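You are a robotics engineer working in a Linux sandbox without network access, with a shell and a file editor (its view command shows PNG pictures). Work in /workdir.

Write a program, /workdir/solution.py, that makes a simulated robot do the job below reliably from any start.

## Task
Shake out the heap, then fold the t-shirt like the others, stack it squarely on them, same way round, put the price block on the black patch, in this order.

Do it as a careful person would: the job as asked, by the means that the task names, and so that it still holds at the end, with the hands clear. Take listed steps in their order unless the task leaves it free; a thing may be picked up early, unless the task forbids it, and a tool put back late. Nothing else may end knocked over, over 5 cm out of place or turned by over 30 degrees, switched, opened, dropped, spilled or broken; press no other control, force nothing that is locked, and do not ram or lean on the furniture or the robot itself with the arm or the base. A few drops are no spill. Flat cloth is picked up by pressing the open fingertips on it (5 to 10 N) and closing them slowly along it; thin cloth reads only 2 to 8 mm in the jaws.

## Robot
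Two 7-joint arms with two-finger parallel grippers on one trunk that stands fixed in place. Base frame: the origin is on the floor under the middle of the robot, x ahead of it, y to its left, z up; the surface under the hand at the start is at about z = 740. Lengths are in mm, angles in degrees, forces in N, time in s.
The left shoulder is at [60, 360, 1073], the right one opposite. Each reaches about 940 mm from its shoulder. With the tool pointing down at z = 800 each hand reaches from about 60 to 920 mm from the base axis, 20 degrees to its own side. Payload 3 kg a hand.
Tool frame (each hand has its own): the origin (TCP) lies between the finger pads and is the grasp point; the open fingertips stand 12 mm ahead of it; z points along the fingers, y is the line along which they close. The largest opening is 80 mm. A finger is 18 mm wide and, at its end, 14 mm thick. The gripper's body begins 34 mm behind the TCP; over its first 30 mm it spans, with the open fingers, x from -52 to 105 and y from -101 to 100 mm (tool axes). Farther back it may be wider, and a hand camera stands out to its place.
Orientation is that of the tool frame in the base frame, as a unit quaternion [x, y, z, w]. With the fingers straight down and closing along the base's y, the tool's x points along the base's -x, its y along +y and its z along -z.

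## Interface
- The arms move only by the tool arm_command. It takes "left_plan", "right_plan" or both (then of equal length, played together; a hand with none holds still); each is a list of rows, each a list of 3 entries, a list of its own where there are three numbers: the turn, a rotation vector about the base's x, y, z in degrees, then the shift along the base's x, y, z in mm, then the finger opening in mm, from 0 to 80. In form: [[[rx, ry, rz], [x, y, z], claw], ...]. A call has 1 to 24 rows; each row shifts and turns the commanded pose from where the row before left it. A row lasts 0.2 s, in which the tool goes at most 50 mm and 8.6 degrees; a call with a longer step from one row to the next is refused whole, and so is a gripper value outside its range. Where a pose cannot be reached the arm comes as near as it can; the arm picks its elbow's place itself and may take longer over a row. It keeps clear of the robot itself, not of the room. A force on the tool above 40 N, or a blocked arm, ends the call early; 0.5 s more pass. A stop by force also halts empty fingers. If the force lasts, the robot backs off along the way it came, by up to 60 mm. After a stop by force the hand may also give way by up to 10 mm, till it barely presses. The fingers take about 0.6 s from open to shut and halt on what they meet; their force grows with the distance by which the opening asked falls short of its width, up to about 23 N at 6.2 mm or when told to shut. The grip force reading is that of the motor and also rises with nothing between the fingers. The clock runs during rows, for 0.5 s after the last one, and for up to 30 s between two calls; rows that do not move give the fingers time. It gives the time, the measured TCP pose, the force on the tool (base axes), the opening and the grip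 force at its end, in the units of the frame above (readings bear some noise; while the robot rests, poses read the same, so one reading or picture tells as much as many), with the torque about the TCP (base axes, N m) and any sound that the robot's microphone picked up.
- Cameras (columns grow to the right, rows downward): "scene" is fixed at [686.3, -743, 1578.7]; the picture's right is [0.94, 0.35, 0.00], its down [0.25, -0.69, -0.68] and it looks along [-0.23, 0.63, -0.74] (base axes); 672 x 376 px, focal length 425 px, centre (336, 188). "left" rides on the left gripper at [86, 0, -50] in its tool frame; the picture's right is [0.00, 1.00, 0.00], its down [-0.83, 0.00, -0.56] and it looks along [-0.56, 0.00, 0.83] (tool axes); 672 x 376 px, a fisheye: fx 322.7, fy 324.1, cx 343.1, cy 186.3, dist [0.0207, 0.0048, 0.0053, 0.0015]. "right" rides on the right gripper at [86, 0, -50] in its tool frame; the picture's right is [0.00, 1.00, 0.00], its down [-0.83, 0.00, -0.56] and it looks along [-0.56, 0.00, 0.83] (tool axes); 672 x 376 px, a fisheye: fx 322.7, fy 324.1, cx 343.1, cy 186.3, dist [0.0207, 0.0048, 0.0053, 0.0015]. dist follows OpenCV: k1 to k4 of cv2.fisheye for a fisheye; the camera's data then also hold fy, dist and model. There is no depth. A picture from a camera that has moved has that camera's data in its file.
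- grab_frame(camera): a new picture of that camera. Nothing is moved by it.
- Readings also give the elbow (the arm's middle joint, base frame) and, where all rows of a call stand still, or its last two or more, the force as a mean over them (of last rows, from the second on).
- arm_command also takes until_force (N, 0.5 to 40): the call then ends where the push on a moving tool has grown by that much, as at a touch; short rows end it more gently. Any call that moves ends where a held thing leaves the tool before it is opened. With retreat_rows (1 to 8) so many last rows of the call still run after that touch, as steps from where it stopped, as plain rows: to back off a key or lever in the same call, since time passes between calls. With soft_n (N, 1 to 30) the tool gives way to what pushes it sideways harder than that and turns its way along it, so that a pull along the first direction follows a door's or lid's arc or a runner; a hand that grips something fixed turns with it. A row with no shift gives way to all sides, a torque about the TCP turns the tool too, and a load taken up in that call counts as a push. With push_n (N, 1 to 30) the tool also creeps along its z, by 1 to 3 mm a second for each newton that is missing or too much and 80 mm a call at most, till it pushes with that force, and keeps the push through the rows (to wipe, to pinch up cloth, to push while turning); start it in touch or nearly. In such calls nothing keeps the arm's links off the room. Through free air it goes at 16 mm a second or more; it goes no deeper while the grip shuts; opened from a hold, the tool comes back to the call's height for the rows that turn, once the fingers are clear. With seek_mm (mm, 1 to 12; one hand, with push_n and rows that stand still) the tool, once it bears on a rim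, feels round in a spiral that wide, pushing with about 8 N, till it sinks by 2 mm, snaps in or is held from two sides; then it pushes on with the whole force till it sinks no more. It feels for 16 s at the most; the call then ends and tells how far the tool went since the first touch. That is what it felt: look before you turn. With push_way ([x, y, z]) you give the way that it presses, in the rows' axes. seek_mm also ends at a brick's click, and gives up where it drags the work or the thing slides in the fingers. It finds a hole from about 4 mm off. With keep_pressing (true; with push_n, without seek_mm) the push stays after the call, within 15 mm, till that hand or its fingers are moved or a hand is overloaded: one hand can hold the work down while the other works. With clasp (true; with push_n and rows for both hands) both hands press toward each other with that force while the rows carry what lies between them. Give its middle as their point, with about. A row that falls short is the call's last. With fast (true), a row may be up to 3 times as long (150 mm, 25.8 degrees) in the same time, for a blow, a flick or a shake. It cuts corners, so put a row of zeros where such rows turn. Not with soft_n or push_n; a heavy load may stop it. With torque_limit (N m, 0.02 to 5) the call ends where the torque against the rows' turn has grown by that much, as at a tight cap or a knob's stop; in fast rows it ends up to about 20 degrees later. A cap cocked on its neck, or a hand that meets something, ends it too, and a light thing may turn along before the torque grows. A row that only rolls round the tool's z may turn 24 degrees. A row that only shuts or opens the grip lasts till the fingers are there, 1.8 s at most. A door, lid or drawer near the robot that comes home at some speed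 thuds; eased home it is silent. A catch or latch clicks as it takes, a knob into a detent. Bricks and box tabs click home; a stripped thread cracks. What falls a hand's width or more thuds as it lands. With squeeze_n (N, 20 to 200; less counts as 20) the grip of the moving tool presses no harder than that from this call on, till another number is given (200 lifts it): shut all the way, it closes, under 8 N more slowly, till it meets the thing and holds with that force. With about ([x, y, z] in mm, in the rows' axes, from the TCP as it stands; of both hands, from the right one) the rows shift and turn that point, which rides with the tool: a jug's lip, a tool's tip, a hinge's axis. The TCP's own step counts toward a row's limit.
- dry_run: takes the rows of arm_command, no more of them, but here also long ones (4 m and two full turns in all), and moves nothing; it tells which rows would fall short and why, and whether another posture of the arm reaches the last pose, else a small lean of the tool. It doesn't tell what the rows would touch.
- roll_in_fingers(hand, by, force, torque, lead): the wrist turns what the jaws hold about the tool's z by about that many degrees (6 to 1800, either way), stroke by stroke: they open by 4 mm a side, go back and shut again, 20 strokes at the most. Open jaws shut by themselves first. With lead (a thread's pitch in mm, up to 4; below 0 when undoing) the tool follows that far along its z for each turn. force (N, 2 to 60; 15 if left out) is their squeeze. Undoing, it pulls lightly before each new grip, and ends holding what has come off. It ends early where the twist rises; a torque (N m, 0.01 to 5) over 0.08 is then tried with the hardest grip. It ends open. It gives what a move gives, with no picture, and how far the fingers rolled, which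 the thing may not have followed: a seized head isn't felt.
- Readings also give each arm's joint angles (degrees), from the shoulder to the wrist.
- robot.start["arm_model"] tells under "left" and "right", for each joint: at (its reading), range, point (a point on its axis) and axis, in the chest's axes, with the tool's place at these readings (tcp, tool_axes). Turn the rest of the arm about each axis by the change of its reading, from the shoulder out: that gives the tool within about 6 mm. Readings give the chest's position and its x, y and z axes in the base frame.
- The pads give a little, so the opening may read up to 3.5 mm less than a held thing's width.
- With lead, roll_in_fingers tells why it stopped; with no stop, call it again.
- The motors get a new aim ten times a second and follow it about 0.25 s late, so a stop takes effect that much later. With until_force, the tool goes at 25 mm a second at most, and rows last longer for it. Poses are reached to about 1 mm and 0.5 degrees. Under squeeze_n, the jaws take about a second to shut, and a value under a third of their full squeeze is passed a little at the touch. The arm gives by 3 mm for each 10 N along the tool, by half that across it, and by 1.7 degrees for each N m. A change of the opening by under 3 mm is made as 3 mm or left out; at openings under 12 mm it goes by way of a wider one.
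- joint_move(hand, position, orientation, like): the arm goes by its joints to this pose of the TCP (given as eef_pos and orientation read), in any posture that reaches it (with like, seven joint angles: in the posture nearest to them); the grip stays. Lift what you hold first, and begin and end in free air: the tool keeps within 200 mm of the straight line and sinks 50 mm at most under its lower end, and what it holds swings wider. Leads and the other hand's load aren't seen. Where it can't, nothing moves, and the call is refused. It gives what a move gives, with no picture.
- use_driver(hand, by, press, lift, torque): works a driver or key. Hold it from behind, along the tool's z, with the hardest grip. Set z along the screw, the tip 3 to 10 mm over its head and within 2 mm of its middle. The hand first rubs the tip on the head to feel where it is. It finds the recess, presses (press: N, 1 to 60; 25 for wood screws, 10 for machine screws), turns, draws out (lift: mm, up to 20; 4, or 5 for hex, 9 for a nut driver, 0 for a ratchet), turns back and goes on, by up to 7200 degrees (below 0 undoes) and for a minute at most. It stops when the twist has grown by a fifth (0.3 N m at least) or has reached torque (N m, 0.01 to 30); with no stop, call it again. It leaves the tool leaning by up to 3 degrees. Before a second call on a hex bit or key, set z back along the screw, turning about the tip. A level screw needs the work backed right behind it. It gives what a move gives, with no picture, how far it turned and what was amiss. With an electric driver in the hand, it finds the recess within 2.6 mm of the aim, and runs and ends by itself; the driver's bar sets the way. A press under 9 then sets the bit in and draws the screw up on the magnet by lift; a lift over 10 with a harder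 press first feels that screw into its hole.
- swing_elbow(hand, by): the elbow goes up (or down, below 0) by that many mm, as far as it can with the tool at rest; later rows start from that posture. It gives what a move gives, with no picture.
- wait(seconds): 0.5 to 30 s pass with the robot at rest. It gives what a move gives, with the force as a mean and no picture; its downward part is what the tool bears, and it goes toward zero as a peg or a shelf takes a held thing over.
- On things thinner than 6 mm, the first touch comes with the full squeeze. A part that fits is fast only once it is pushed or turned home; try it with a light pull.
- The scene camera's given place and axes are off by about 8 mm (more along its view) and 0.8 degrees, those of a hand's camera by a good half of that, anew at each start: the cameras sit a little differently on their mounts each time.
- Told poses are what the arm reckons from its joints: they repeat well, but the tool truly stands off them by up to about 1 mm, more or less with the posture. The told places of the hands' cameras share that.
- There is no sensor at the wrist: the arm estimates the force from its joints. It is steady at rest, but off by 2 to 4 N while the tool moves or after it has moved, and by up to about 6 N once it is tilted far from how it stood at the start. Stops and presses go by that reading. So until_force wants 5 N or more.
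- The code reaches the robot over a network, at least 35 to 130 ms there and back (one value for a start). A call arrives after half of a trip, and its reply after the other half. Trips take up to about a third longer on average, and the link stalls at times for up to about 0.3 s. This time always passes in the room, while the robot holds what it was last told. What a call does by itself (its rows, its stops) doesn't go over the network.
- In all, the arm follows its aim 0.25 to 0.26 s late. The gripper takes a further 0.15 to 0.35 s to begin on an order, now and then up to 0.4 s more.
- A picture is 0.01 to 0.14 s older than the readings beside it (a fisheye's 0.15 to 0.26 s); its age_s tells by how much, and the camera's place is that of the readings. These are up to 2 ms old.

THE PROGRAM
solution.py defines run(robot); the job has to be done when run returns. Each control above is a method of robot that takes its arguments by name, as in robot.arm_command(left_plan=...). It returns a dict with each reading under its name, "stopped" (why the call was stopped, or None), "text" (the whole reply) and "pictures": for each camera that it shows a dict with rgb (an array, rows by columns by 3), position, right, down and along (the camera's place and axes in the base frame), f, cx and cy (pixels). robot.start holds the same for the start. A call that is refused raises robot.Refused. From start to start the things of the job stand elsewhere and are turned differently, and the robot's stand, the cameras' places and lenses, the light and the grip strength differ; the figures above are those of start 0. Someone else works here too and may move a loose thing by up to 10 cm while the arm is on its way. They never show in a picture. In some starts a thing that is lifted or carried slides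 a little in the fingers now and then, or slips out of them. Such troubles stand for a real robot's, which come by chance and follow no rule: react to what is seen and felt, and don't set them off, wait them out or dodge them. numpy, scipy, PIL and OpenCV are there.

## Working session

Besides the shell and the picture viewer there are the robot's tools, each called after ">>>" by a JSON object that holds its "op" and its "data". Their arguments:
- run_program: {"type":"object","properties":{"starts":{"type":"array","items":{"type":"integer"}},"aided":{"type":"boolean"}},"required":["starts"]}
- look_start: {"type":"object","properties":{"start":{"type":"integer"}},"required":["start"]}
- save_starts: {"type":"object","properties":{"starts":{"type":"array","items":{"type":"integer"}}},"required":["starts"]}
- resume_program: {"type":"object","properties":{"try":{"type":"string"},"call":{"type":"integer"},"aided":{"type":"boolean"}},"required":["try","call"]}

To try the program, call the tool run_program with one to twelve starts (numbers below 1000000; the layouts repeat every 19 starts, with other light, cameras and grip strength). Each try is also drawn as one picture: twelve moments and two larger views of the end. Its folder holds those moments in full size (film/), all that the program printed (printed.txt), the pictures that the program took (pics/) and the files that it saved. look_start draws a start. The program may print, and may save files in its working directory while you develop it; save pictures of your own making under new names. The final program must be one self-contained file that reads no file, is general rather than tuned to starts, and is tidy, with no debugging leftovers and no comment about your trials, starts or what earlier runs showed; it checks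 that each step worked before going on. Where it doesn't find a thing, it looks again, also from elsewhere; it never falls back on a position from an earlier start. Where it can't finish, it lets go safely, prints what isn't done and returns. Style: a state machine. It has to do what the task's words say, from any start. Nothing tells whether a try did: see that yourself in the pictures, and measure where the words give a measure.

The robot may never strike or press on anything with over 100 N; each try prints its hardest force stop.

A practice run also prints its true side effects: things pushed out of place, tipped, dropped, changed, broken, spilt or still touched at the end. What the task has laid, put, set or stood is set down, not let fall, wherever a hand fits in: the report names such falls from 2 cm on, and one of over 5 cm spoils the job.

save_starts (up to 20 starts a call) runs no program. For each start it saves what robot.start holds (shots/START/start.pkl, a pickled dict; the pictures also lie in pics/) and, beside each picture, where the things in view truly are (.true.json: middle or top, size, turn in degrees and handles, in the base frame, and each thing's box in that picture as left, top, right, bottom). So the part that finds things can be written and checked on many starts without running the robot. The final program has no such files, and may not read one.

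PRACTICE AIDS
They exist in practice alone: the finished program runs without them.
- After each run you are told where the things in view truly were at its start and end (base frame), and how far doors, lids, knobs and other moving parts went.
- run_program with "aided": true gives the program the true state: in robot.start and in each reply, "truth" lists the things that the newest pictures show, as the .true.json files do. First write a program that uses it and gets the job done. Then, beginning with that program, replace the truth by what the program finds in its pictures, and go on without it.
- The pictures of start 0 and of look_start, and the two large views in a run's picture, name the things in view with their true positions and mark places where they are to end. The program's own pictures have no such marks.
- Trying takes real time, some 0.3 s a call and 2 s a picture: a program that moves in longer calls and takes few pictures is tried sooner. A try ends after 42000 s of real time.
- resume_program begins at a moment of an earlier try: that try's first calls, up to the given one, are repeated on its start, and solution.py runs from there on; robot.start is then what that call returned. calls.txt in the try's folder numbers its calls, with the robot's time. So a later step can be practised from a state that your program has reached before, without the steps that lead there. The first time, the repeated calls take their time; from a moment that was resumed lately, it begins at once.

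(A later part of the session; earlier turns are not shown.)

```bash
cd /workdir && wc -l src/* && cat src/10_head* src/20_vision*
```

```text
  140 src/10_head.py
  321 src/20_vision.py
  120 src/30_plan.py
  153 src/40_arms.py
  615 src/50_job.py
 1349 total
"""Shake out a t-shirt, fold it, stack it on the pile and put the price block on its patch.

The shirt is spread face down with its hem away from the robot, its sides are folded in and its
hem is brought up to the collar. Both hands then lift it by the fold and lay it, front up, on the
pile. Only one arm reaches the pile where it stands, so its board is slid between the arms for
that step and slid home again. Lengths are in mm, angles in degrees, all in the base frame.
"""
import math
from collections import Counter, namedtuple
from contextlib import suppress

import cv2
import numpy as np
from scipy import ndimage as ndi
from scipy.optimize import least_squares
from scipy.spatial.transform import Rotation

HANDS = LEFT, RIGHT = 'left', 'right'
OTHER = {LEFT: RIGHT, RIGHT: LEFT}
SIDE = {LEFT: 1, RIGHT: -1}
SHOULDER = {LEFT: np.array([60., 360., 1073.]), RIGHT: np.array([60., -360., 1073.])}
CAMERA_IN_TOOL = (86, 0, -50)
CAMERA_PITCH = 34

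TABLE_Z = 740
BOARD_Z = 754
BLOCK_HEIGHT = 30
PILE_Z = 793
SHELF_Z, SHELF_DEPTH = 1300, 360    # a wrist stays below this, or this far from the wall

# Rectangles are (back, front, half width) in the frame of their thing.
PATCH = (-35, 35, 50)
BOARD = (-45, 285, 110)             # in the frame of the patch
PILE_ON_BOARD = 165
BOARD_MIDDLE = 120
PRESS_ON_BOARD = -15
TRAIL = .09                         # its turn for each mm that it is dragged sideways by the patch
BLOCK = (-25, 25, 15)
FOLDED = (-100, 100, 90)
OPEN_FINGERS = (-12, 12, 58)

# The spread shirt, from its middle: (toward the hem, to the side).
COLLAR_POINT = (-195, 50)
_HALF_SHIRT = np.array([(195, 0), (195, 142), (-37, 142), (-29, 178), (-95, 210), (-153, 128),
                        COLLAR_POINT, (-182, 28), (-179, 0)], float)
SHIRT = np.vstack([_HALF_SHIRT, _HALF_SHIRT[::-1] * (1, -1)])


class Trouble(Exception):
    """A step could not be carried out."""


# ---------------------------------------------------------------- geometry

def vec(*values):
    return np.array(values, float)


def at(point, z):
    return vec(point[0], point[1], z)


def norm(v):
    return np.linalg.norm(v, axis=-1)


def unit(v):
    return v / (norm(v) + 1e-9)


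def way(angle):
    return np.stack([np.cos(np.radians(angle)), np.sin(np.radians(angle))], -1)


def heading(v):
    return math.degrees(math.atan2(v[1], v[0]))


def wrap(angle, period=360):
    return (angle + period / 2) % period - period / 2


class Frame:
    """A place and a heading on the table, or an array of them; coordinates are (ahead, left)."""

    def __init__(self, origin, angle):
        self.origin, self.angle = np.array(origin, float), angle
        self.ahead, self.left = way(angle), way(angle + 90)

    def __getitem__(self, index):
        return Frame(self.origin[index], self.angle[index])

    def point(self, ahead, left=0):
        return self.origin + np.multiply(ahead, self.ahead) + np.multiply(left, self.left)

    def points(self, local):
        return self.point(local[..., :1], local[..., 1:])

    def local(self, points):
        d = points - self.origin
        return np.stack([(d * self.ahead).sum(-1), (d * self.left).sum(-1)], -1)

    def moved(self, ahead=0, left=0, turn=0):
        return Frame(self.point(ahead, left), self.angle + turn)

    def corners(self, rect):
        return [self.point(a, side * rect[2]) for a in rect[:2] for side in (1, -1)]

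    def distance(self, rect, points):
        """How far points lie outside a rectangle of this frame; below 0 inside it."""
        p = self.local(points)
        a = np.abs(p[..., 0] - (rect[0] + rect[1]) / 2) - (rect[1] - rect[0]) / 2
        b = np.abs(p[..., 1]) - rect[2]
< truncated lines 175-256 >
...f.size - 1)
        return mask[index[..., 1], index[..., 0]]

    def share(self, mask, frame, ahead, left):
        """The share of a rectangle, given by two ranges in a frame, that the mask covers."""
        return self.sample(mask, frame.points(np.dstack(np.meshgrid(np.arange(*ahead, 4.), np.arange(*left, 4.))))).mean()

    def blobs(self, mask, least_area):
        labels, count = ndi.label(mask)
        areas = np.bincount(labels.ravel()) * self.step ** 2
        return [labels == i for i in range(1, count + 1) if areas[i] >= least_area]


class Cloth:
    """The outline of the largest green shirt in a part of a top view, and its white print."""

    def __init__(self, view, within=True):
        self.view = view
        green = ndi.binary_opening((view.green > .25) & view.seen & within, np.ones((2, 2)))
        if green.sum() * view.step ** 2 < 4000:
            raise Trouble('no shirt in view')
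        labels, _ = ndi.label(ndi.binary_dilation(green, iterations=8 // view.step))
        green &= labels == np.argmax(np.bincount(labels[green]))
        near = ndi.distance_transform_edt(~green) * view.step < 50
        hull = ndi.binary_fill_holes(ndi.distance_transform_edt(near) * view.step > 49)
        ring = near & ~ndi.binary_dilation(hull, iterations=12 // view.step) & view.seen
        pale = (view.yellow < min(0, np.median(view.yellow[ring])) - .04) | (view.light > np.median(view.light[ring]) + .25)
        pale &= view.light > np.median(view.light[green]) + .5
        self.print = ndi.binary_opening(hull & ~green & pale, iterations=2)
        self.mask = ndi.binary_fill_holes(ndi.binary_closing(green | self.print, iterations=2))
        self.points = view.xy[self.mask]
        self.centre = self.points.mean(0)
        self.area, self.print_area = (mask.sum() * view.step ** 2 for mask in (self.mask, self.print))
        self.whole = view.seen[ndi.binary_dilation(self.mask, iterations=3)].all()

    def share(self, frame, ahead, left):
        return self.view.share(self.mask, frame, ahead, left)

    def still_shows(self, picture, point):
        """Whether a newer picture shows the same outline round a point."""
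        view = TopView(picture, point, TABLE_Z + 8, 40)
        now, before = view.green[view.seen] > .25, self.view.sample(self.mask, view.xy[view.seen])
        log('still', round((now & before).sum() / max((now | before).sum(), 1), 2), round(view.seen.mean(), 2))
        return (now & before).sum() >= .35 * (now | before).sum()

    def prints_alike(self, earlier):
        """Whether the print lies just where it lay in an earlier picture."""
        before = earlier.view.sample(earlier.print, self.view.xy)
        return (self.print & before).sum() > .7 * (self.print | before).sum()

    def sides(self, frame, ahead):
        """How far the cloth goes to the left and to the right at some way ahead in a frame."""
        along, left = frame.local(self.points).T
        off = np.abs(along - ahead)
        row = left[off < off.min() + 8]
        return row.max(), row.min()

    def inward(self, point):
        return unit(self.points[norm(self.points - point) < 40].mean(0) - point)

    def tip(self, direction):
        return self.points[np.argmax(self.points @ direction)]

    def corners(self, widest=.4):
        """Corners of the outline, each with the share of a disc round it that is cloth."""
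        radius = 30 // self.view.step
        disc = (np.hypot(*np.mgrid[-radius:radius + 1, -radius:radius + 1]) <= radius).astype('f4')
        filled = cv2.filter2D(self.mask.astype('f4'), -1, disc / disc.sum())
        filled[~self.mask | ndi.binary_erosion(self.mask)] = 1
        found = []
        while filled.min() < widest:
            point = self.view.xy[np.unravel_index(np.argmin(filled), filled.shape)]
            found.append((point, float(filled.min())))
            filled[norm(self.view.xy - point) < 35] = 1
        return found

    def edges(self, shortest, longest):
        """Pairs of corners, each as a frame in its middle that heads out of the cloth, and its width."""
        corners = [point for point, _ in self.corners()]
        return [(Frame((p + q) / 2, heading(q - p) - 90), norm(q - p))
                for p in corners for q in corners if shortest < norm(q - p) < longest]

    def cuff_corners(self):
        return [frame.point(0, side * width / 2) for frame, width in self.edges(58, 95) for side in (1, -1)
                if self.share(frame, (-30, -8), (8 - width / 2, width / 2 - 8)) > .95
                and self.share(frame, (10, 25), (-width / 2, width / 2)) < .05]

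    def cuffs(self):
        """A corner of a free cuff and the corner farthest from it, if they lie a sleeve span apart."""
        corners = np.array([point for point, _ in self.corners()])
        pairs = [(cuff, corners[np.argmax(norm(corners - cuff))]) for cuff in self.cuff_corners()]
        return max((pair for pair in pairs if 340 < math.dist(*pair) < 460), key=lambda pair: math.dist(*pair), default=None)

    def hem(self):
        """The hem's frame and width, if it lies free with both its corners."""
        def fit(edge):
            frame, half = edge[0], edge[1] / 2
            outside = (((12, 40), (-half, half)), ((-120, 0), (half + 14, half + 40)), ((-120, 0), (-half - 40, -half - 14)))
            return self.share(frame, (-150, -10), (10 - half, half - 10)) * np.prod([1 - self.share(frame, *o) for o in outside])
        best = max(self.edges(250, 315), key=fit, default=None)
        return best if best and fit(best) > .75 else None

    def fit_shirt(self):
        """The frame in which the outline of a spread shirt fits best, and how well (0 to 1)."""
        def overlap(pose):
            drawn = self.view.draw(Frame(pose[:2], pose[2]).points(SHIRT))
            return (drawn & self.mask).sum() / (drawn | self.mask).sum()
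        pose = max((vec(*self.centre, angle) for angle in range(-180, 180, 10)), key=overlap)
        steps = np.vstack([np.zeros(3), np.diag([1, 1, .4]), -np.diag([1, 1, .4])])
        for size in (8, 4, 2, 1):
            while True:
                better = max(pose + size * steps, key=overlap)
                if np.array_equal(better, pose):
                    break
                pose = better
        return Frame(pose[:2], pose[2]), overlap(pose)

    def fit_collar(self, frame):
        """The frame of a shirt, shifted to where the two points of its collar lie now."""
        offsets = []
        for side in (1, -1):
            around = frame.local(self.points) - np.multiply(COLLAR_POINT, (1, side))
            around = around[norm(around) < norm(around).min() + 32]
            offsets.append(around[np.argsort(around @ (1, -.25 * side))[:4]].mean(0))
        return frame.moved(*np.mean(offsets, 0))

    def fit_strip(self, frame):
        """The frame of a shirt with its sleeves folded in, from a rough one, and its width at the chest."""
        for _ in range(2):
            collar = frame.local(self.points)[:, 0].min()
            stations = np.arange(-140, 0, 15.)
            frame = frame.moved(collar - SHIRT[:, 0].min())
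            left, right = np.array([self.sides(frame, ahead) for ahead in stations]).T
            slope, offset = np.polyfit(stations, (left + right) / 2, 1)
            frame = frame.moved(0, offset, math.degrees(math.atan(slope)))
        return frame, np.median(left - right)


def mount_errors(cloth, pictures):
    """The errors of the hand cameras' mounts with which all pictures of flat cloth agree on its outline."""
    contour = max(cv2.findContours(cloth.mask.astype('u1'), cv2.RETR_EXTERNAL, cv2.CHAIN_APPROX_NONE)[0], key=len)[::4, 0]
    outline = cloth.view.xy[contour[:, 1], contour[:, 0]]
    along = np.roll(outline, 2, 0) - np.roll(outline, -2, 0)
    probes = outline[:, None] + (along[:, ::-1] * (1, -1) / (norm(along)[:, None] + 1e-9))[:, None] * np.arange(-28, 29)[:, None]
    probes = np.dstack([probes, np.full(probes.shape[:2], TABLE_Z + 4)])

    def depths(errors):
        """For each picture and each probe across the outline, how much of the probe lies on cloth."""
        found = []
        for hand, error in zip(HANDS, errors.reshape(2, 6)):
            for picture in pictures[hand]:
                where = picture.remount(error).project(probes)[::-1]
                green, clear = (ndi.map_coordinates(image, where, order=1) for image in (picture.tones[..., 1], picture.clear))
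                green = (5 * green - .75).clip(0, 1)
                crosses = (np.abs(green[:, 2] - green[:, -3]) > .9) & (clear.min(1) > .99)
                found.append(np.ma.array(green.sum(1), mask=~crosses))
        return np.ma.array(found)
    unusable = depths(np.zeros(12)).mask

    def misfit(errors):
        depth = np.ma.array(depths(errors).data, mask=unusable)
        depth -= depth.mean(0)
        return np.r_[(depth - depth.mean(1, keepdims=True)).compressed(), errors * np.tile([.4, .4, .4, 3, 3, 3], 2)]
    fit = least_squares(lambda errors: misfit(errors - 10), np.full(12, 10.), loss='soft_l1', diff_step=.01, ftol=1e-4)
    log('MOUNT', (fit.x - 10).round(2).tolist(), (~unusable).sum(1), np.percentile(np.abs(fit.fun), [50, 80]).round(2).tolist(), fit.nfev)
    if np.percentile(np.abs(fit.fun), 80) > 2.5 or (~unusable).sum(1).min() < 20:
        raise Trouble('the pictures of the shirt do not agree')
    return dict(zip(HANDS, fit.x.reshape(2, 6) - 10))


def find_board(picture, near, half=360):
    """The frame of the black patch, heading toward the pile, or None."""
    view = TopView(picture, near, BOARD_Z, half)
    dark = ndi.binary_opening(view.seen & (view.light < -.45) & (np.abs(view.green) < .22) & (view.yellow < 0), iterations=2)
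    for blob in view.blobs(dark, 3600):
        frame, length, width = bounding_frame(view.xy[blob], 0)
        if length > width:
            frame, length, width = frame.moved(turn=90), width, length
        area = cv2.contourArea(cv2.convexHull(view.xy[blob].astype('f4')))
        if abs(length - 70) > 14 or abs(width - 100) > 14 or area < .87 * length * width:
            continue
        for frame in (frame, frame.moved(turn=180)):
            if view.share(view.green > .25, frame, (100, 230), (-80, 80)) > .3:
                return Frame(frame.origin, wrap(frame.angle))
    return None


def writing_on(view, blob):
    """The points of the red price on a white blob; none if there is too little or too much red."""
    red = view.xy[ndi.binary_erosion(blob) & (view.green < np.percentile(view.green[blob], 75) - .11)]
    return red if 60 < len(red) * view.step ** 2 < 800 else red[:0]


def find_block(picture, near, half=360):
    """The frame of the price block, a small white thing with red writing on bare wood, or None."""
    view = TopView(picture, near, TABLE_Z + BLOCK_HEIGHT, half, step=1.5)
    wood = cv2.resize(ndi.median_filter(view.yellow[::8, ::8], 11), view.yellow.shape)
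    white = ndi.binary_opening(view.seen & (view.yellow < wood - .045), iterations=3)
    for blob in view.blobs(ndi.binary_fill_holes(white), 1100):
        if blob.sum() * view.step ** 2 > 3600:
            continue
        ring = ndi.binary_dilation(blob, iterations=7) & ~ndi.binary_dilation(blob, iterations=2)
        writing = writing_on(view, blob)
        if (not view.seen[ring].all() or np.percentile(np.abs(view.green[ring] - np.median(view.green[ring])), 80) > .05
                or np.percentile(view.light[blob], 80) < np.median(view.light[ring]) + .08 or not len(writing)):
            continue
        frame, length, width = bounding_frame(view.xy[blob], heading(np.linalg.eigh(np.cov(writing.T))[1][:, 1]))
        if 42 < length < 75 and 24 < width < 62:
            top_only = length < 54 and width < 34
            return frame if top_only else Frame(writing.mean(0), frame.angle)
    return None


def find_block_on_board(picture, board):
    """The frame of the price block where it stands on the free end of the board, or None."""
    view = TopView(picture, board.origin, BOARD_Z + BLOCK_HEIGHT, 150, step=1.5)
    bright = view.seen & (board.distance((-42, 50, 100), view.xy) < 0) & (view.light > -.35) & (view.green < .1)
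    if not bright.any():
        return None
    white = bright & (view.yellow < np.percentile(view.yellow[bright], 70) - .15)
    for blob in view.blobs(ndi.binary_opening(ndi.binary_fill_holes(ndi.binary_closing(white, iterations=2)), iterations=5), 1000):
        frame, length, width = bounding_frame(view.xy[blob], heading(np.linalg.eigh(np.cov(view.xy[blob].T))[1][:, 1]))
        if 42 < length < 70 and 24 < width < 50 and len(writing_on(view, blob)):
            return frame
    return None


def price_shows(picture, point, z):
    """Whether the red price shows at a place."""
    view = TopView(picture, point, z, 21, step=1.5)
    return len(writing_on(view, np.abs(view.xy - point).max(-1) < 20)) > 0


def find_table(pictures, inside):
    """The straight edges of the table top round some points on it, as (outward normal, offset)."""
    centre = inside.mean(0)
    views = [TopView(picture, centre, TABLE_Z, 800, 4) for picture in pictures]
    seen = [(ndi.binary_erosion(view.seen, iterations=3) & (view.xy[..., 0] > 195)).astype('f4') for view in views]
    slopes = []
    for view in views:
        tones = cv2.GaussianBlur(np.dstack([view.light, 2 * (view.yellow - view.green)]), (0, 0), 1)
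        slopes.append(np.dstack([np.gradient(tones, axis=0), np.gradient(tones, axis=1)]))
    offsets = np.arange(-760, 760, 4.)
    grid = np.dstack(np.meshgrid(offsets, np.arange(-420, 420, 12.), indexing='ij'))

    def sides(angle):
        """The clearest edge on each of four sides. An edge shows in every picture that sees its place."""
        found = []
        for frame in (Frame(centre, angle), Frame(centre, angle + 90)):
            where, normal = cv2.split(views[0].pixels(frame.points(grid)).astype('f4')), frame.ahead
            steps = []
            for slope, valid in zip(slopes, seen):
                slope = cv2.remap(slope, *where, cv2.INTER_LINEAR)
                step = norm(cv2.blur(slope[..., :2] * normal[0] + slope[..., 2:] * normal[1], (5, 1)))
                steps.append(np.where(cv2.remap(valid, *where, cv2.INTER_NEAREST) > 0, ndi.maximum_filter1d(step, 3, axis=0), np.inf))
            strength = (np.nan_to_num(np.min(steps, 0), posinf=0) - .015).clip(0, .05).mean(1)
            for side in (1, -1):
                beyond = np.where(side * offsets > (side * frame.local(inside)[:, 0]).max(), strength, 0)
                found.append((beyond.max(), side * normal, side * (offsets[np.argmax(beyond)] + centre @ normal)))
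        return found

    def clearness(angle):
        return sum(sorted(side[0] for side in sides(angle))[-2:])
    angle = max(np.arange(0, 90, 3.), key=clearness)
    angle = max(angle + np.arange(-2, 3), key=clearness)
    return [(normal, offset) for strength, normal, offset in sides(angle) if strength > .024]
```

```bash
cd /workdir && sed -n 90,140p src/10_head.py && sed -n 1,55p src/20_vision.py && cat src/30_plan.py src/40_arms.py
```

```text
    def __getitem__(self, index):
        return Frame(self.origin[index], self.angle[index])

    def point(self, ahead, left=0):
        return self.origin + np.multiply(ahead, self.ahead) + np.multiply(left, self.left)

    def points(self, local):
        return self.point(local[..., :1], local[..., 1:])

    def local(self, points):
        d = points - self.origin
        return np.stack([(d * self.ahead).sum(-1), (d * self.left).sum(-1)], -1)

    def moved(self, ahead=0, left=0, turn=0):
        return Frame(self.point(ahead, left), self.angle + turn)

    def corners(self, rect):
        return [self.point(a, side * rect[2]) for a in rect[:2] for side in (1, -1)]

    def distance(self, rect, points):
        """How far points lie outside a rectangle of this frame; below 0 inside it."""
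        p = self.local(points)
        a = np.abs(p[..., 0] - (rect[0] + rect[1]) / 2) - (rect[1] - rect[0]) / 2
        b = np.abs(p[..., 1]) - rect[2]
        return np.hypot(a.clip(0), b.clip(0)) + np.maximum(a, b).clip(None, 0)


def bounding_frame(points, near_angle):
    """The smallest rectangle round points: its frame, its length and its width."""
    centre, _, angle = cv2.minAreaRect(points.astype('f4'))
    frame = Frame(centre, near_angle + wrap(angle - near_angle, 90))
    return (frame, *np.ptp(frame.local(points), axis=0))


def span(hand, point):
    """Level distance from a hand's shoulder."""
    return norm(point[..., :2] - SHOULDER[hand][:2])


def bearing(hand, point):
    return heading(point[:2] - SHOULDER[hand][:2])


def nearer_hand(point):
    return min(HANDS, key=lambda hand: span(hand, point))


def jaw_yaw(direction, near):
    """The yaw nearest to near at which the jaws close along a direction."""
    return near + wrap(heading(direction) - 90 - near, 180)


# ---------------------------------------------------------------- vision

class Picture:
    """A hand camera's picture as lightness, greenness and yellowness against the table top."""

    def __init__(self, data, mount_error=np.zeros(6)):
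        self.data = data
        self.remount(mount_error)
        red, green, blue = cv2.split(np.log(cv2.GaussianBlur(data['rgb'].astype('f4'), (0, 0), .8) + 4))
        tones = np.dstack([green, green - red, green - blue])
        middle = tones[60:260, 120:550].reshape(-1, 3)
        self.tones = (tones - np.median(middle[middle[:, 1] < .12], axis=0)).astype('f4')
        self.clear = np.zeros(green.shape, 'f4')
        self.clear[3:270, 25:-25] = self.clear[270:-3, 250:440] = 1     # free of the open fingers

    def remount(self, error):
        """Allow for a camera that sits off its told place by a shift and a turn, in its own axes."""
        axes = np.array([self.data[axis] for axis in ('right', 'down', 'along')], float)
        self.position = self.data['position'] + error[:3] @ axes
        self.axes = Rotation.from_rotvec(error[3:], degrees=True).as_matrix().T @ axes
        return self

    def project(self, points):
        data = self.data
        x, y, z = ((points - self.position) @ axis for axis in self.axes)
        radius = np.hypot(x, y) + 1e-9
        angle = np.arctan2(radius, z)
        scale = angle * np.polyval([*data['dist'][::-1], 1], angle ** 2) / radius
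        column = np.where(angle < 1.1, data['cx'] + data['f'] * scale * x, -9)
        return column.astype('f4'), (data['cy'] + data['fy'] * scale * y).astype('f4')


class TopView:
    """What a picture shows of the level plane at height z, as a map."""

    def __init__(self, picture, centre, z, half=360, step=2):
        self.picture, self.centre, self.step = picture, np.array(centre[:2], float), step
        self.size = int(2 * half / step)
        offsets = (self.size / 2 - np.arange(self.size)) * step
        self.xy = self.centre + np.dstack(np.meshgrid(offsets, offsets, indexing='ij'))
        columns, rows = picture.project(np.dstack([self.xy, np.full(self.xy.shape[:2], z)]))
        self.seen = cv2.remap(picture.clear, columns, rows, cv2.INTER_LINEAR) > .99
        self.light, self.green, self.yellow = cv2.split(cv2.remap(picture.tones, columns, rows, cv2.INTER_LINEAR))

    def pixels(self, points):
        return (self.size / 2 - (points - self.centre) / self.step)[..., ::-1]

    def draw(self, outline):
        image = np.zeros((self.size, self.size), 'u1')
        cv2.fillPoly(image, [np.round(self.pixels(outline) * 16).astype('i4')], 1, shift=4)
        return image > 0

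    def sample(self, mask, points):
        index = np.round(self.pixels(points)).astype(int).clip(0, self.size - 1)

# ---------------------------------------------------------------- planning

def grid_of_frames(xs, ys, angles):
    x, y, angle = (values.ravel() for values in np.meshgrid(xs, ys, angles))
    return Frame(np.c_[x, y], angle.astype(float))


def least(margins):
    return np.min(np.broadcast_arrays(*margins), axis=0)


def gap(a, rect_a, b, rect_b):
    """The clearance between two rectangles."""
    return least([a.distance(rect_a, p) for p in (b.origin, *b.corners(rect_b))]
                 + [b.distance(rect_b, p) for p in a.corners(rect_a)])


def between(start, end):
    """Poses of the board on the straight way from one to another."""
    share = np.linspace(0, 1, 9)
    first, last = start.point(BOARD_MIDDLE), end.point(BOARD_MIDDLE)
    return Frame(first + share[:, None] * (last - first), start.angle + share * wrap(end.angle - start.angle)).moved(-BOARD_MIDDLE)


def pushable(board):
    """Whether the right hand reaches the middle of both long sides of the board."""
    return all(span(RIGHT, board.point(BOARD_MIDDLE + 50, side * 120)) < 740 for side in (1, -1))


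class Layout:
    """Where things stand, and where there is room and reach for each step. Margins are in mm."""

    def __init__(self, edges, home, block):
        self.edges, self.home, self.block = edges, home, block
        self.wall = next((edge for edge in edges if edge[0] @ home.ahead > .9), (home.ahead, home.point(690) @ home.ahead))

    def from_wall(self, point):
        return self.wall[1] - point[:2] @ self.wall[0]

    def headroom(self, wrist):
        return max(SHELF_Z - wrist[2], self.from_wall(wrist) - SHELF_DEPTH)

    def in_the_open(self, frame, half_width):
        """The frame, drawn back so far that hands on either side of it can rise past the shelf."""
        room = min(self.from_wall(frame.point(0, side * half_width)) for side in (1, -1)) - SHELF_DEPTH - 15
        return Frame(frame.origin + min(room, 0) * self.wall[0], frame.angle)

    def on_table(self, points):
        return least([offset - points @ normal for normal, offset in self.edges] + [points[..., 0] - 250])

    def folding_margin(self, shirts):
        outline = [shirts.point(*p) for p in SHIRT if abs(p[1]) > 40]
        margins = [self.on_table(p) - 10 for p in outline]
        margins += [norm(p - self.block.origin) - 90 for p in outline + [shirts.point(80, -142)]]
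        margins += [self.home.distance(BOARD, p) - 50 for p in outline]
        for hand in HANDS:
            side = SIDE[hand]
            margins += [830 - span(hand, shirts.point(190, 135 * side)), 805 - span(hand, shirts.point(185, 75 * side)),
                        span(hand, shirts.point(-150, 82 * side)) - 380]
        return least(margins)

    def sliding_margin(self, boards, packet=None):
        press = boards.point(PRESS_ON_BOARD)
        margins = [self.on_table(press) - 20, self.on_table(boards.point(PILE_ON_BOARD)) - 130,
                   span(RIGHT, press) - 250, 820 - span(RIGHT, press), gap(boards, BOARD, self.block, BLOCK) - 15]
        return least(margins + [gap(boards, BOARD, packet, FOLDED) - 15] if packet else margins)

    def stacking_margin(self, boards, packet):
        piles = boards.moved(PILE_ON_BOARD)
        margins = [self.sliding_margin(boards, packet)]
        for hand in HANDS:
            margins += [905 - span(hand, piles.point(110, 78 * SIDE[hand])), span(hand, piles.point(-85, 78 * SIDE[hand])) - 440]
        return least(margins)

    def stands(self, start):
        """Places in reach of both hands to which the board can be slid, with the cost of each."""
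        xs, ys = np.arange(350, 760, 10), np.arange(-500, 200, 10)
        if pushable(start):
            boards = grid_of_frames(xs, ys, start.angle + np.arange(0, 25, 6))
            boards = boards[boards.angle - start.angle <= np.maximum(.1 * start.local(boards.origin)[:, 1], 1)]
        else:
            boards = grid_of_frames(xs, ys, start.angle)
            boards = Frame(boards.origin, start.angle - TRAIL * start.local(boards.origin)[:, 1])
        margin = self.stacking_margin(boards, None)
        boards = boards[margin >= min(0, margin.max() - 20)]
        return boards, .03 * norm(boards.origin - start.origin) + .15 * np.abs(boards.angle - start.angle)

    def work_frame(self):
        """Where to spread the shirt: the frame heads from its middle toward its hem."""
        shirts = grid_of_frames(np.arange(450, 760, 10), np.arange(-300, 400, 10), np.arange(-30, 31, 5))
        score = np.minimum(self.folding_margin(shirts), 30) - .2 * np.abs(shirts.angle)
        boards, cost = self.stands(self.home)

        def total(i):
            return score[i] + (np.minimum(self.stacking_margin(boards, shirts[i].moved(-95, -15)), 20) - cost).max() / 2
        return shirts[max(np.argsort(-score)[:400], key=total)]

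    def route(self, start, goal, packet):
        """The board's next stop on its way to a goal, bowed ahead to pass the other things, and the way's merit."""
        if abs(self.home.left @ (goal.origin - start.origin)) < 45:
            return goal, 15
        routes = []
        for out in (0, 40, 70, 100, 140):
            for back in (0, 40, 70, 100, 140):
                first, last = (Frame(frame.origin + bow * self.home.ahead, frame.angle) for frame, bow in ((start, out), (goal, back)))
                poses, travel = between(first, last), last.point(BOARD_MIDDLE) - first.point(BOARD_MIDDLE)
                slant = wrap(heading(travel) - (start.angle + goal.angle) / 2 - 90, 180)
                merit = min(self.sliding_margin(poses, packet).min(), 15) - .03 * (out + back) - 6 * bool(out)
                merit -= .6 * max(abs(slant) - 8, 0) * pushable(start)
                routes.append((first if out else poses[4 if norm(travel) > 250 and not pushable(start) else -1], merit))
        return max(routes, key=lambda route: route[1])

    def toward_stand(self, start, packet):
        """The board's next stop on its way to the best place for stacking this folded shirt."""
        boards, cost = self.stands(start)
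        score = np.minimum(self.stacking_margin(boards, packet), 30) - cost
        routes = {i: self.route(start, boards[i], packet) for i in np.argsort(-score)[:20]}
        return routes[max(routes, key=lambda i: score[i] + routes[i][1])][0]


# ---------------------------------------------------------------- moving the arms

# The fingers point down and close across yaw; their tips lean by the level vector lean (degrees).
# What is left out stays as it is.
Pose = namedtuple('Pose', 'position yaw lean opening', defaults=(None,) * 4)
UPRIGHT = vec(0, 0)


def rotation_of(yaw, lean):
    return (Rotation.from_rotvec([lean[1], -lean[0], 0], degrees=True)
            * Rotation.from_euler('z', yaw, degrees=True) * Rotation.from_quat([0, 1, 0, 0]))


def wrist_of(position, lean):
    return position - 207 * rotation_of(0, lean).apply([0, 0, 1])


def stretch(hand, position, lean):
    """The distance from shoulder to wrist that a pose of the tool asks for."""
    axis = rotation_of(0, lean).apply([0, 0, 1])
    wrist = wrist_of(position, lean) - SHOULDER[hand]
    along = wrist @ axis
    return math.hypot(along, norm(wrist - along * axis) - 88)


def reaching(hand, position, lean):
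    """The lean, turned outward or inward no more than the arm's reach asks for."""
    change = way(bearing(hand, position)) * (1 if span(hand, position) > 500 else -1)
    leans = (lean + degrees * change for degrees in range(50))
    return next((each for each in leans if 240 < stretch(hand, position, each) < 705), lean)


def lifted(pose, by):
    return pose._replace(position=pose.position + (0, 0, by))


def upright_on(frame, ahead, left, z):
    """A pose of the right hand with level fingertips across a frame, leaning only to keep its wrist bent and in reach."""
    point = frame.point(ahead, left)
    tilts = np.arange(np.clip((span(RIGHT, point) - 560) / 14, -15, 0), 25)
    tilt = next((t for t in tilts if stretch(RIGHT, at(point, z), t * frame.ahead) < 700), 25)
    return Pose(at(point, z + abs(tilt) / 9), frame.angle, tilt * frame.ahead, 80)


def looking(hand, target, height, layout, turn=0):
    """A pose from which the hand's camera looks down on a place, as steeply as it can."""
    yaw = bearing(hand, target) + turn
    for slant in range(4, 60, 2):
        lean = way(yaw) * (slant + 3 - CAMERA_PITCH)
        camera = at(target - way(yaw) * height * math.tan(math.radians(slant)), TABLE_Z + height)
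        position = camera - rotation_of(yaw, lean).apply(CAMERA_IN_TOOL)
        if stretch(hand, position, lean) < 690 and (layout is None or layout.headroom(wrist_of(position, lean)) > 0):
            break
    return Pose(position, yaw, lean, 80)


class Arms:
    """Gathers straight moves of one hand or both into rows, and runs them."""

    def __init__(self, robot):
        self.robot = robot
        self.aim = {hand: Pose(yaw=0, opening=80) for hand in HANDS}
        self.mount_errors = {hand: np.zeros(6) for hand in HANDS}
        self.take(robot.start)

    def take(self, reading):
        """Carry on from where the hands are."""
        self.reading, self.steps = reading, []
        for hand in HANDS:
            rotation = Rotation.from_quat(reading[hand + '_orientation'])
            axis = rotation.apply([0, 0, 1])
            lean = unit(axis[:2]) * math.degrees(math.atan2(norm(axis[:2]), -axis[2]))
            turn = (rotation_of(self.aim[hand].yaw, lean).inv() * rotation).as_rotvec(degrees=True)[2]
            self.aim[hand] = Pose(vec(*reading[hand + '_eef_pos']), self.aim[hand].yaw - turn, lean, self.aim[hand].opening)
        self.reached = dict(self.aim)

    def forget(self):
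        """Drop the moves gathered so far."""
        self.aim, self.steps = dict(self.reached), []

    def position(self, hand):
        return self.aim[hand].position

    def width(self, hand):
        return self.reading[hand + '_width']

    def to(self, goals, pace=45):
        """Add a move to goals (hand: Pose), at no more than pace mm a row, and slowly down to the table."""
        starts, ends, count = dict(self.aim), {}, 1
        for hand, goal in goals.items():
            end = Pose(*(old if new is None else new for old, new in zip(starts[hand], goal)))
            end = ends[hand] = end._replace(lean=reaching(hand, end.position, end.lean))
            turn = math.hypot(end.yaw - starts[hand].yaw, norm(end.lean - starts[hand].lean))
            travel = end.position - starts[hand].position
            sinking = -travel[2] / 12 if end.position[2] < PILE_Z + 12 else 0
            count = max(count, math.ceil(max(norm(travel) / pace, turn / 7.5, sinking)))
        for share in np.arange(1, count + 1) / count:
            step = {}
            for hand, end in ends.items():
                before = self.aim[hand]
                now = self.aim[hand] = Pose(*(a + share * (b - a) for a, b in zip(starts[hand][:3], end)), end.opening)
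                turn = rotation_of(now.yaw, now.lean) * rotation_of(before.yaw, before.lean).inv()
                step[hand] = [turn.as_rotvec(degrees=True).tolist(), (now.position - before.position).tolist(), float(now.opening)]
            self.steps.append((step, dict(self.aim)))
        return self

    def shift(self, hands, offset, pace=45):
        return self.to({hand: Pose(self.position(hand) + offset) for hand in hands}, pace)

    def rise(self, hands, z):
        low = {hand: Pose(at(self.position(hand), z)) for hand in hands if self.position(hand)[2] < z}
        return self.to(low) if low else self

    def grip(self, hands, opening):
        return self.to({hand: Pose(opening=opening) for hand in hands})

    def go(self, **options):
        """Run the gathered moves, and check that the hands got there."""
        steps, goal = self.steps, dict(self.aim)
        for first in range(0, len(steps), 24):
            part = steps[first:first + 24]
            plans = {hand + '_plan': [step.get(hand, [[0, 0, 0], [0, 0, 0], float(aim[hand].opening)]) for step, aim in part]
                     for hand in HANDS if any(hand in step for step, _ in part)}
            verdict = self.robot.dry_run(**plans)['text']
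            in_step = len(plans) == 2 and 'the other arm' in verdict      # a dry run takes the other arm to stand still
            if 'fall short' in verdict and not in_step:
                self.forget()
                raise Trouble('a move is out of reach')
            reading = self.robot.arm_command(**plans, **options)
            self.aim = dict(part[-1][1])
            self.take(reading)
            if self.reading['stopped']:
                if 'until_force' in options:
                    return
                raise Trouble(self.reading['stopped'])
        if any(norm(self.position(hand) - goal[hand].position) > 25 for hand in HANDS):
            raise Trouble('a hand did not get to its place')

    def straighten(self):
        """Bring back up an elbow that has drifted aside, toward the room or the other arm."""
        for hand in HANDS:
            joints, aim = self.reading[hand + '_joint angles'], self.aim[hand]
            if abs(joints[2]) > 22:
                facing = bearing(hand, wrist_of(aim.position, aim.lean))
                with suppress(self.robot.Refused):
                    self.take(self.robot.joint_move(hand=hand, position=self.reading[hand + '_eef_pos'],
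                                                    orientation=self.reading[hand + '_orientation'],
                                                    like=[facing, 15, 0, joints[3], 0, joints[5], facing - aim.yaw]))

    def picture(self, hand):
        return Picture(self.robot.grab_frame(camera=hand)['pictures'][hand], self.mount_errors[hand])
```

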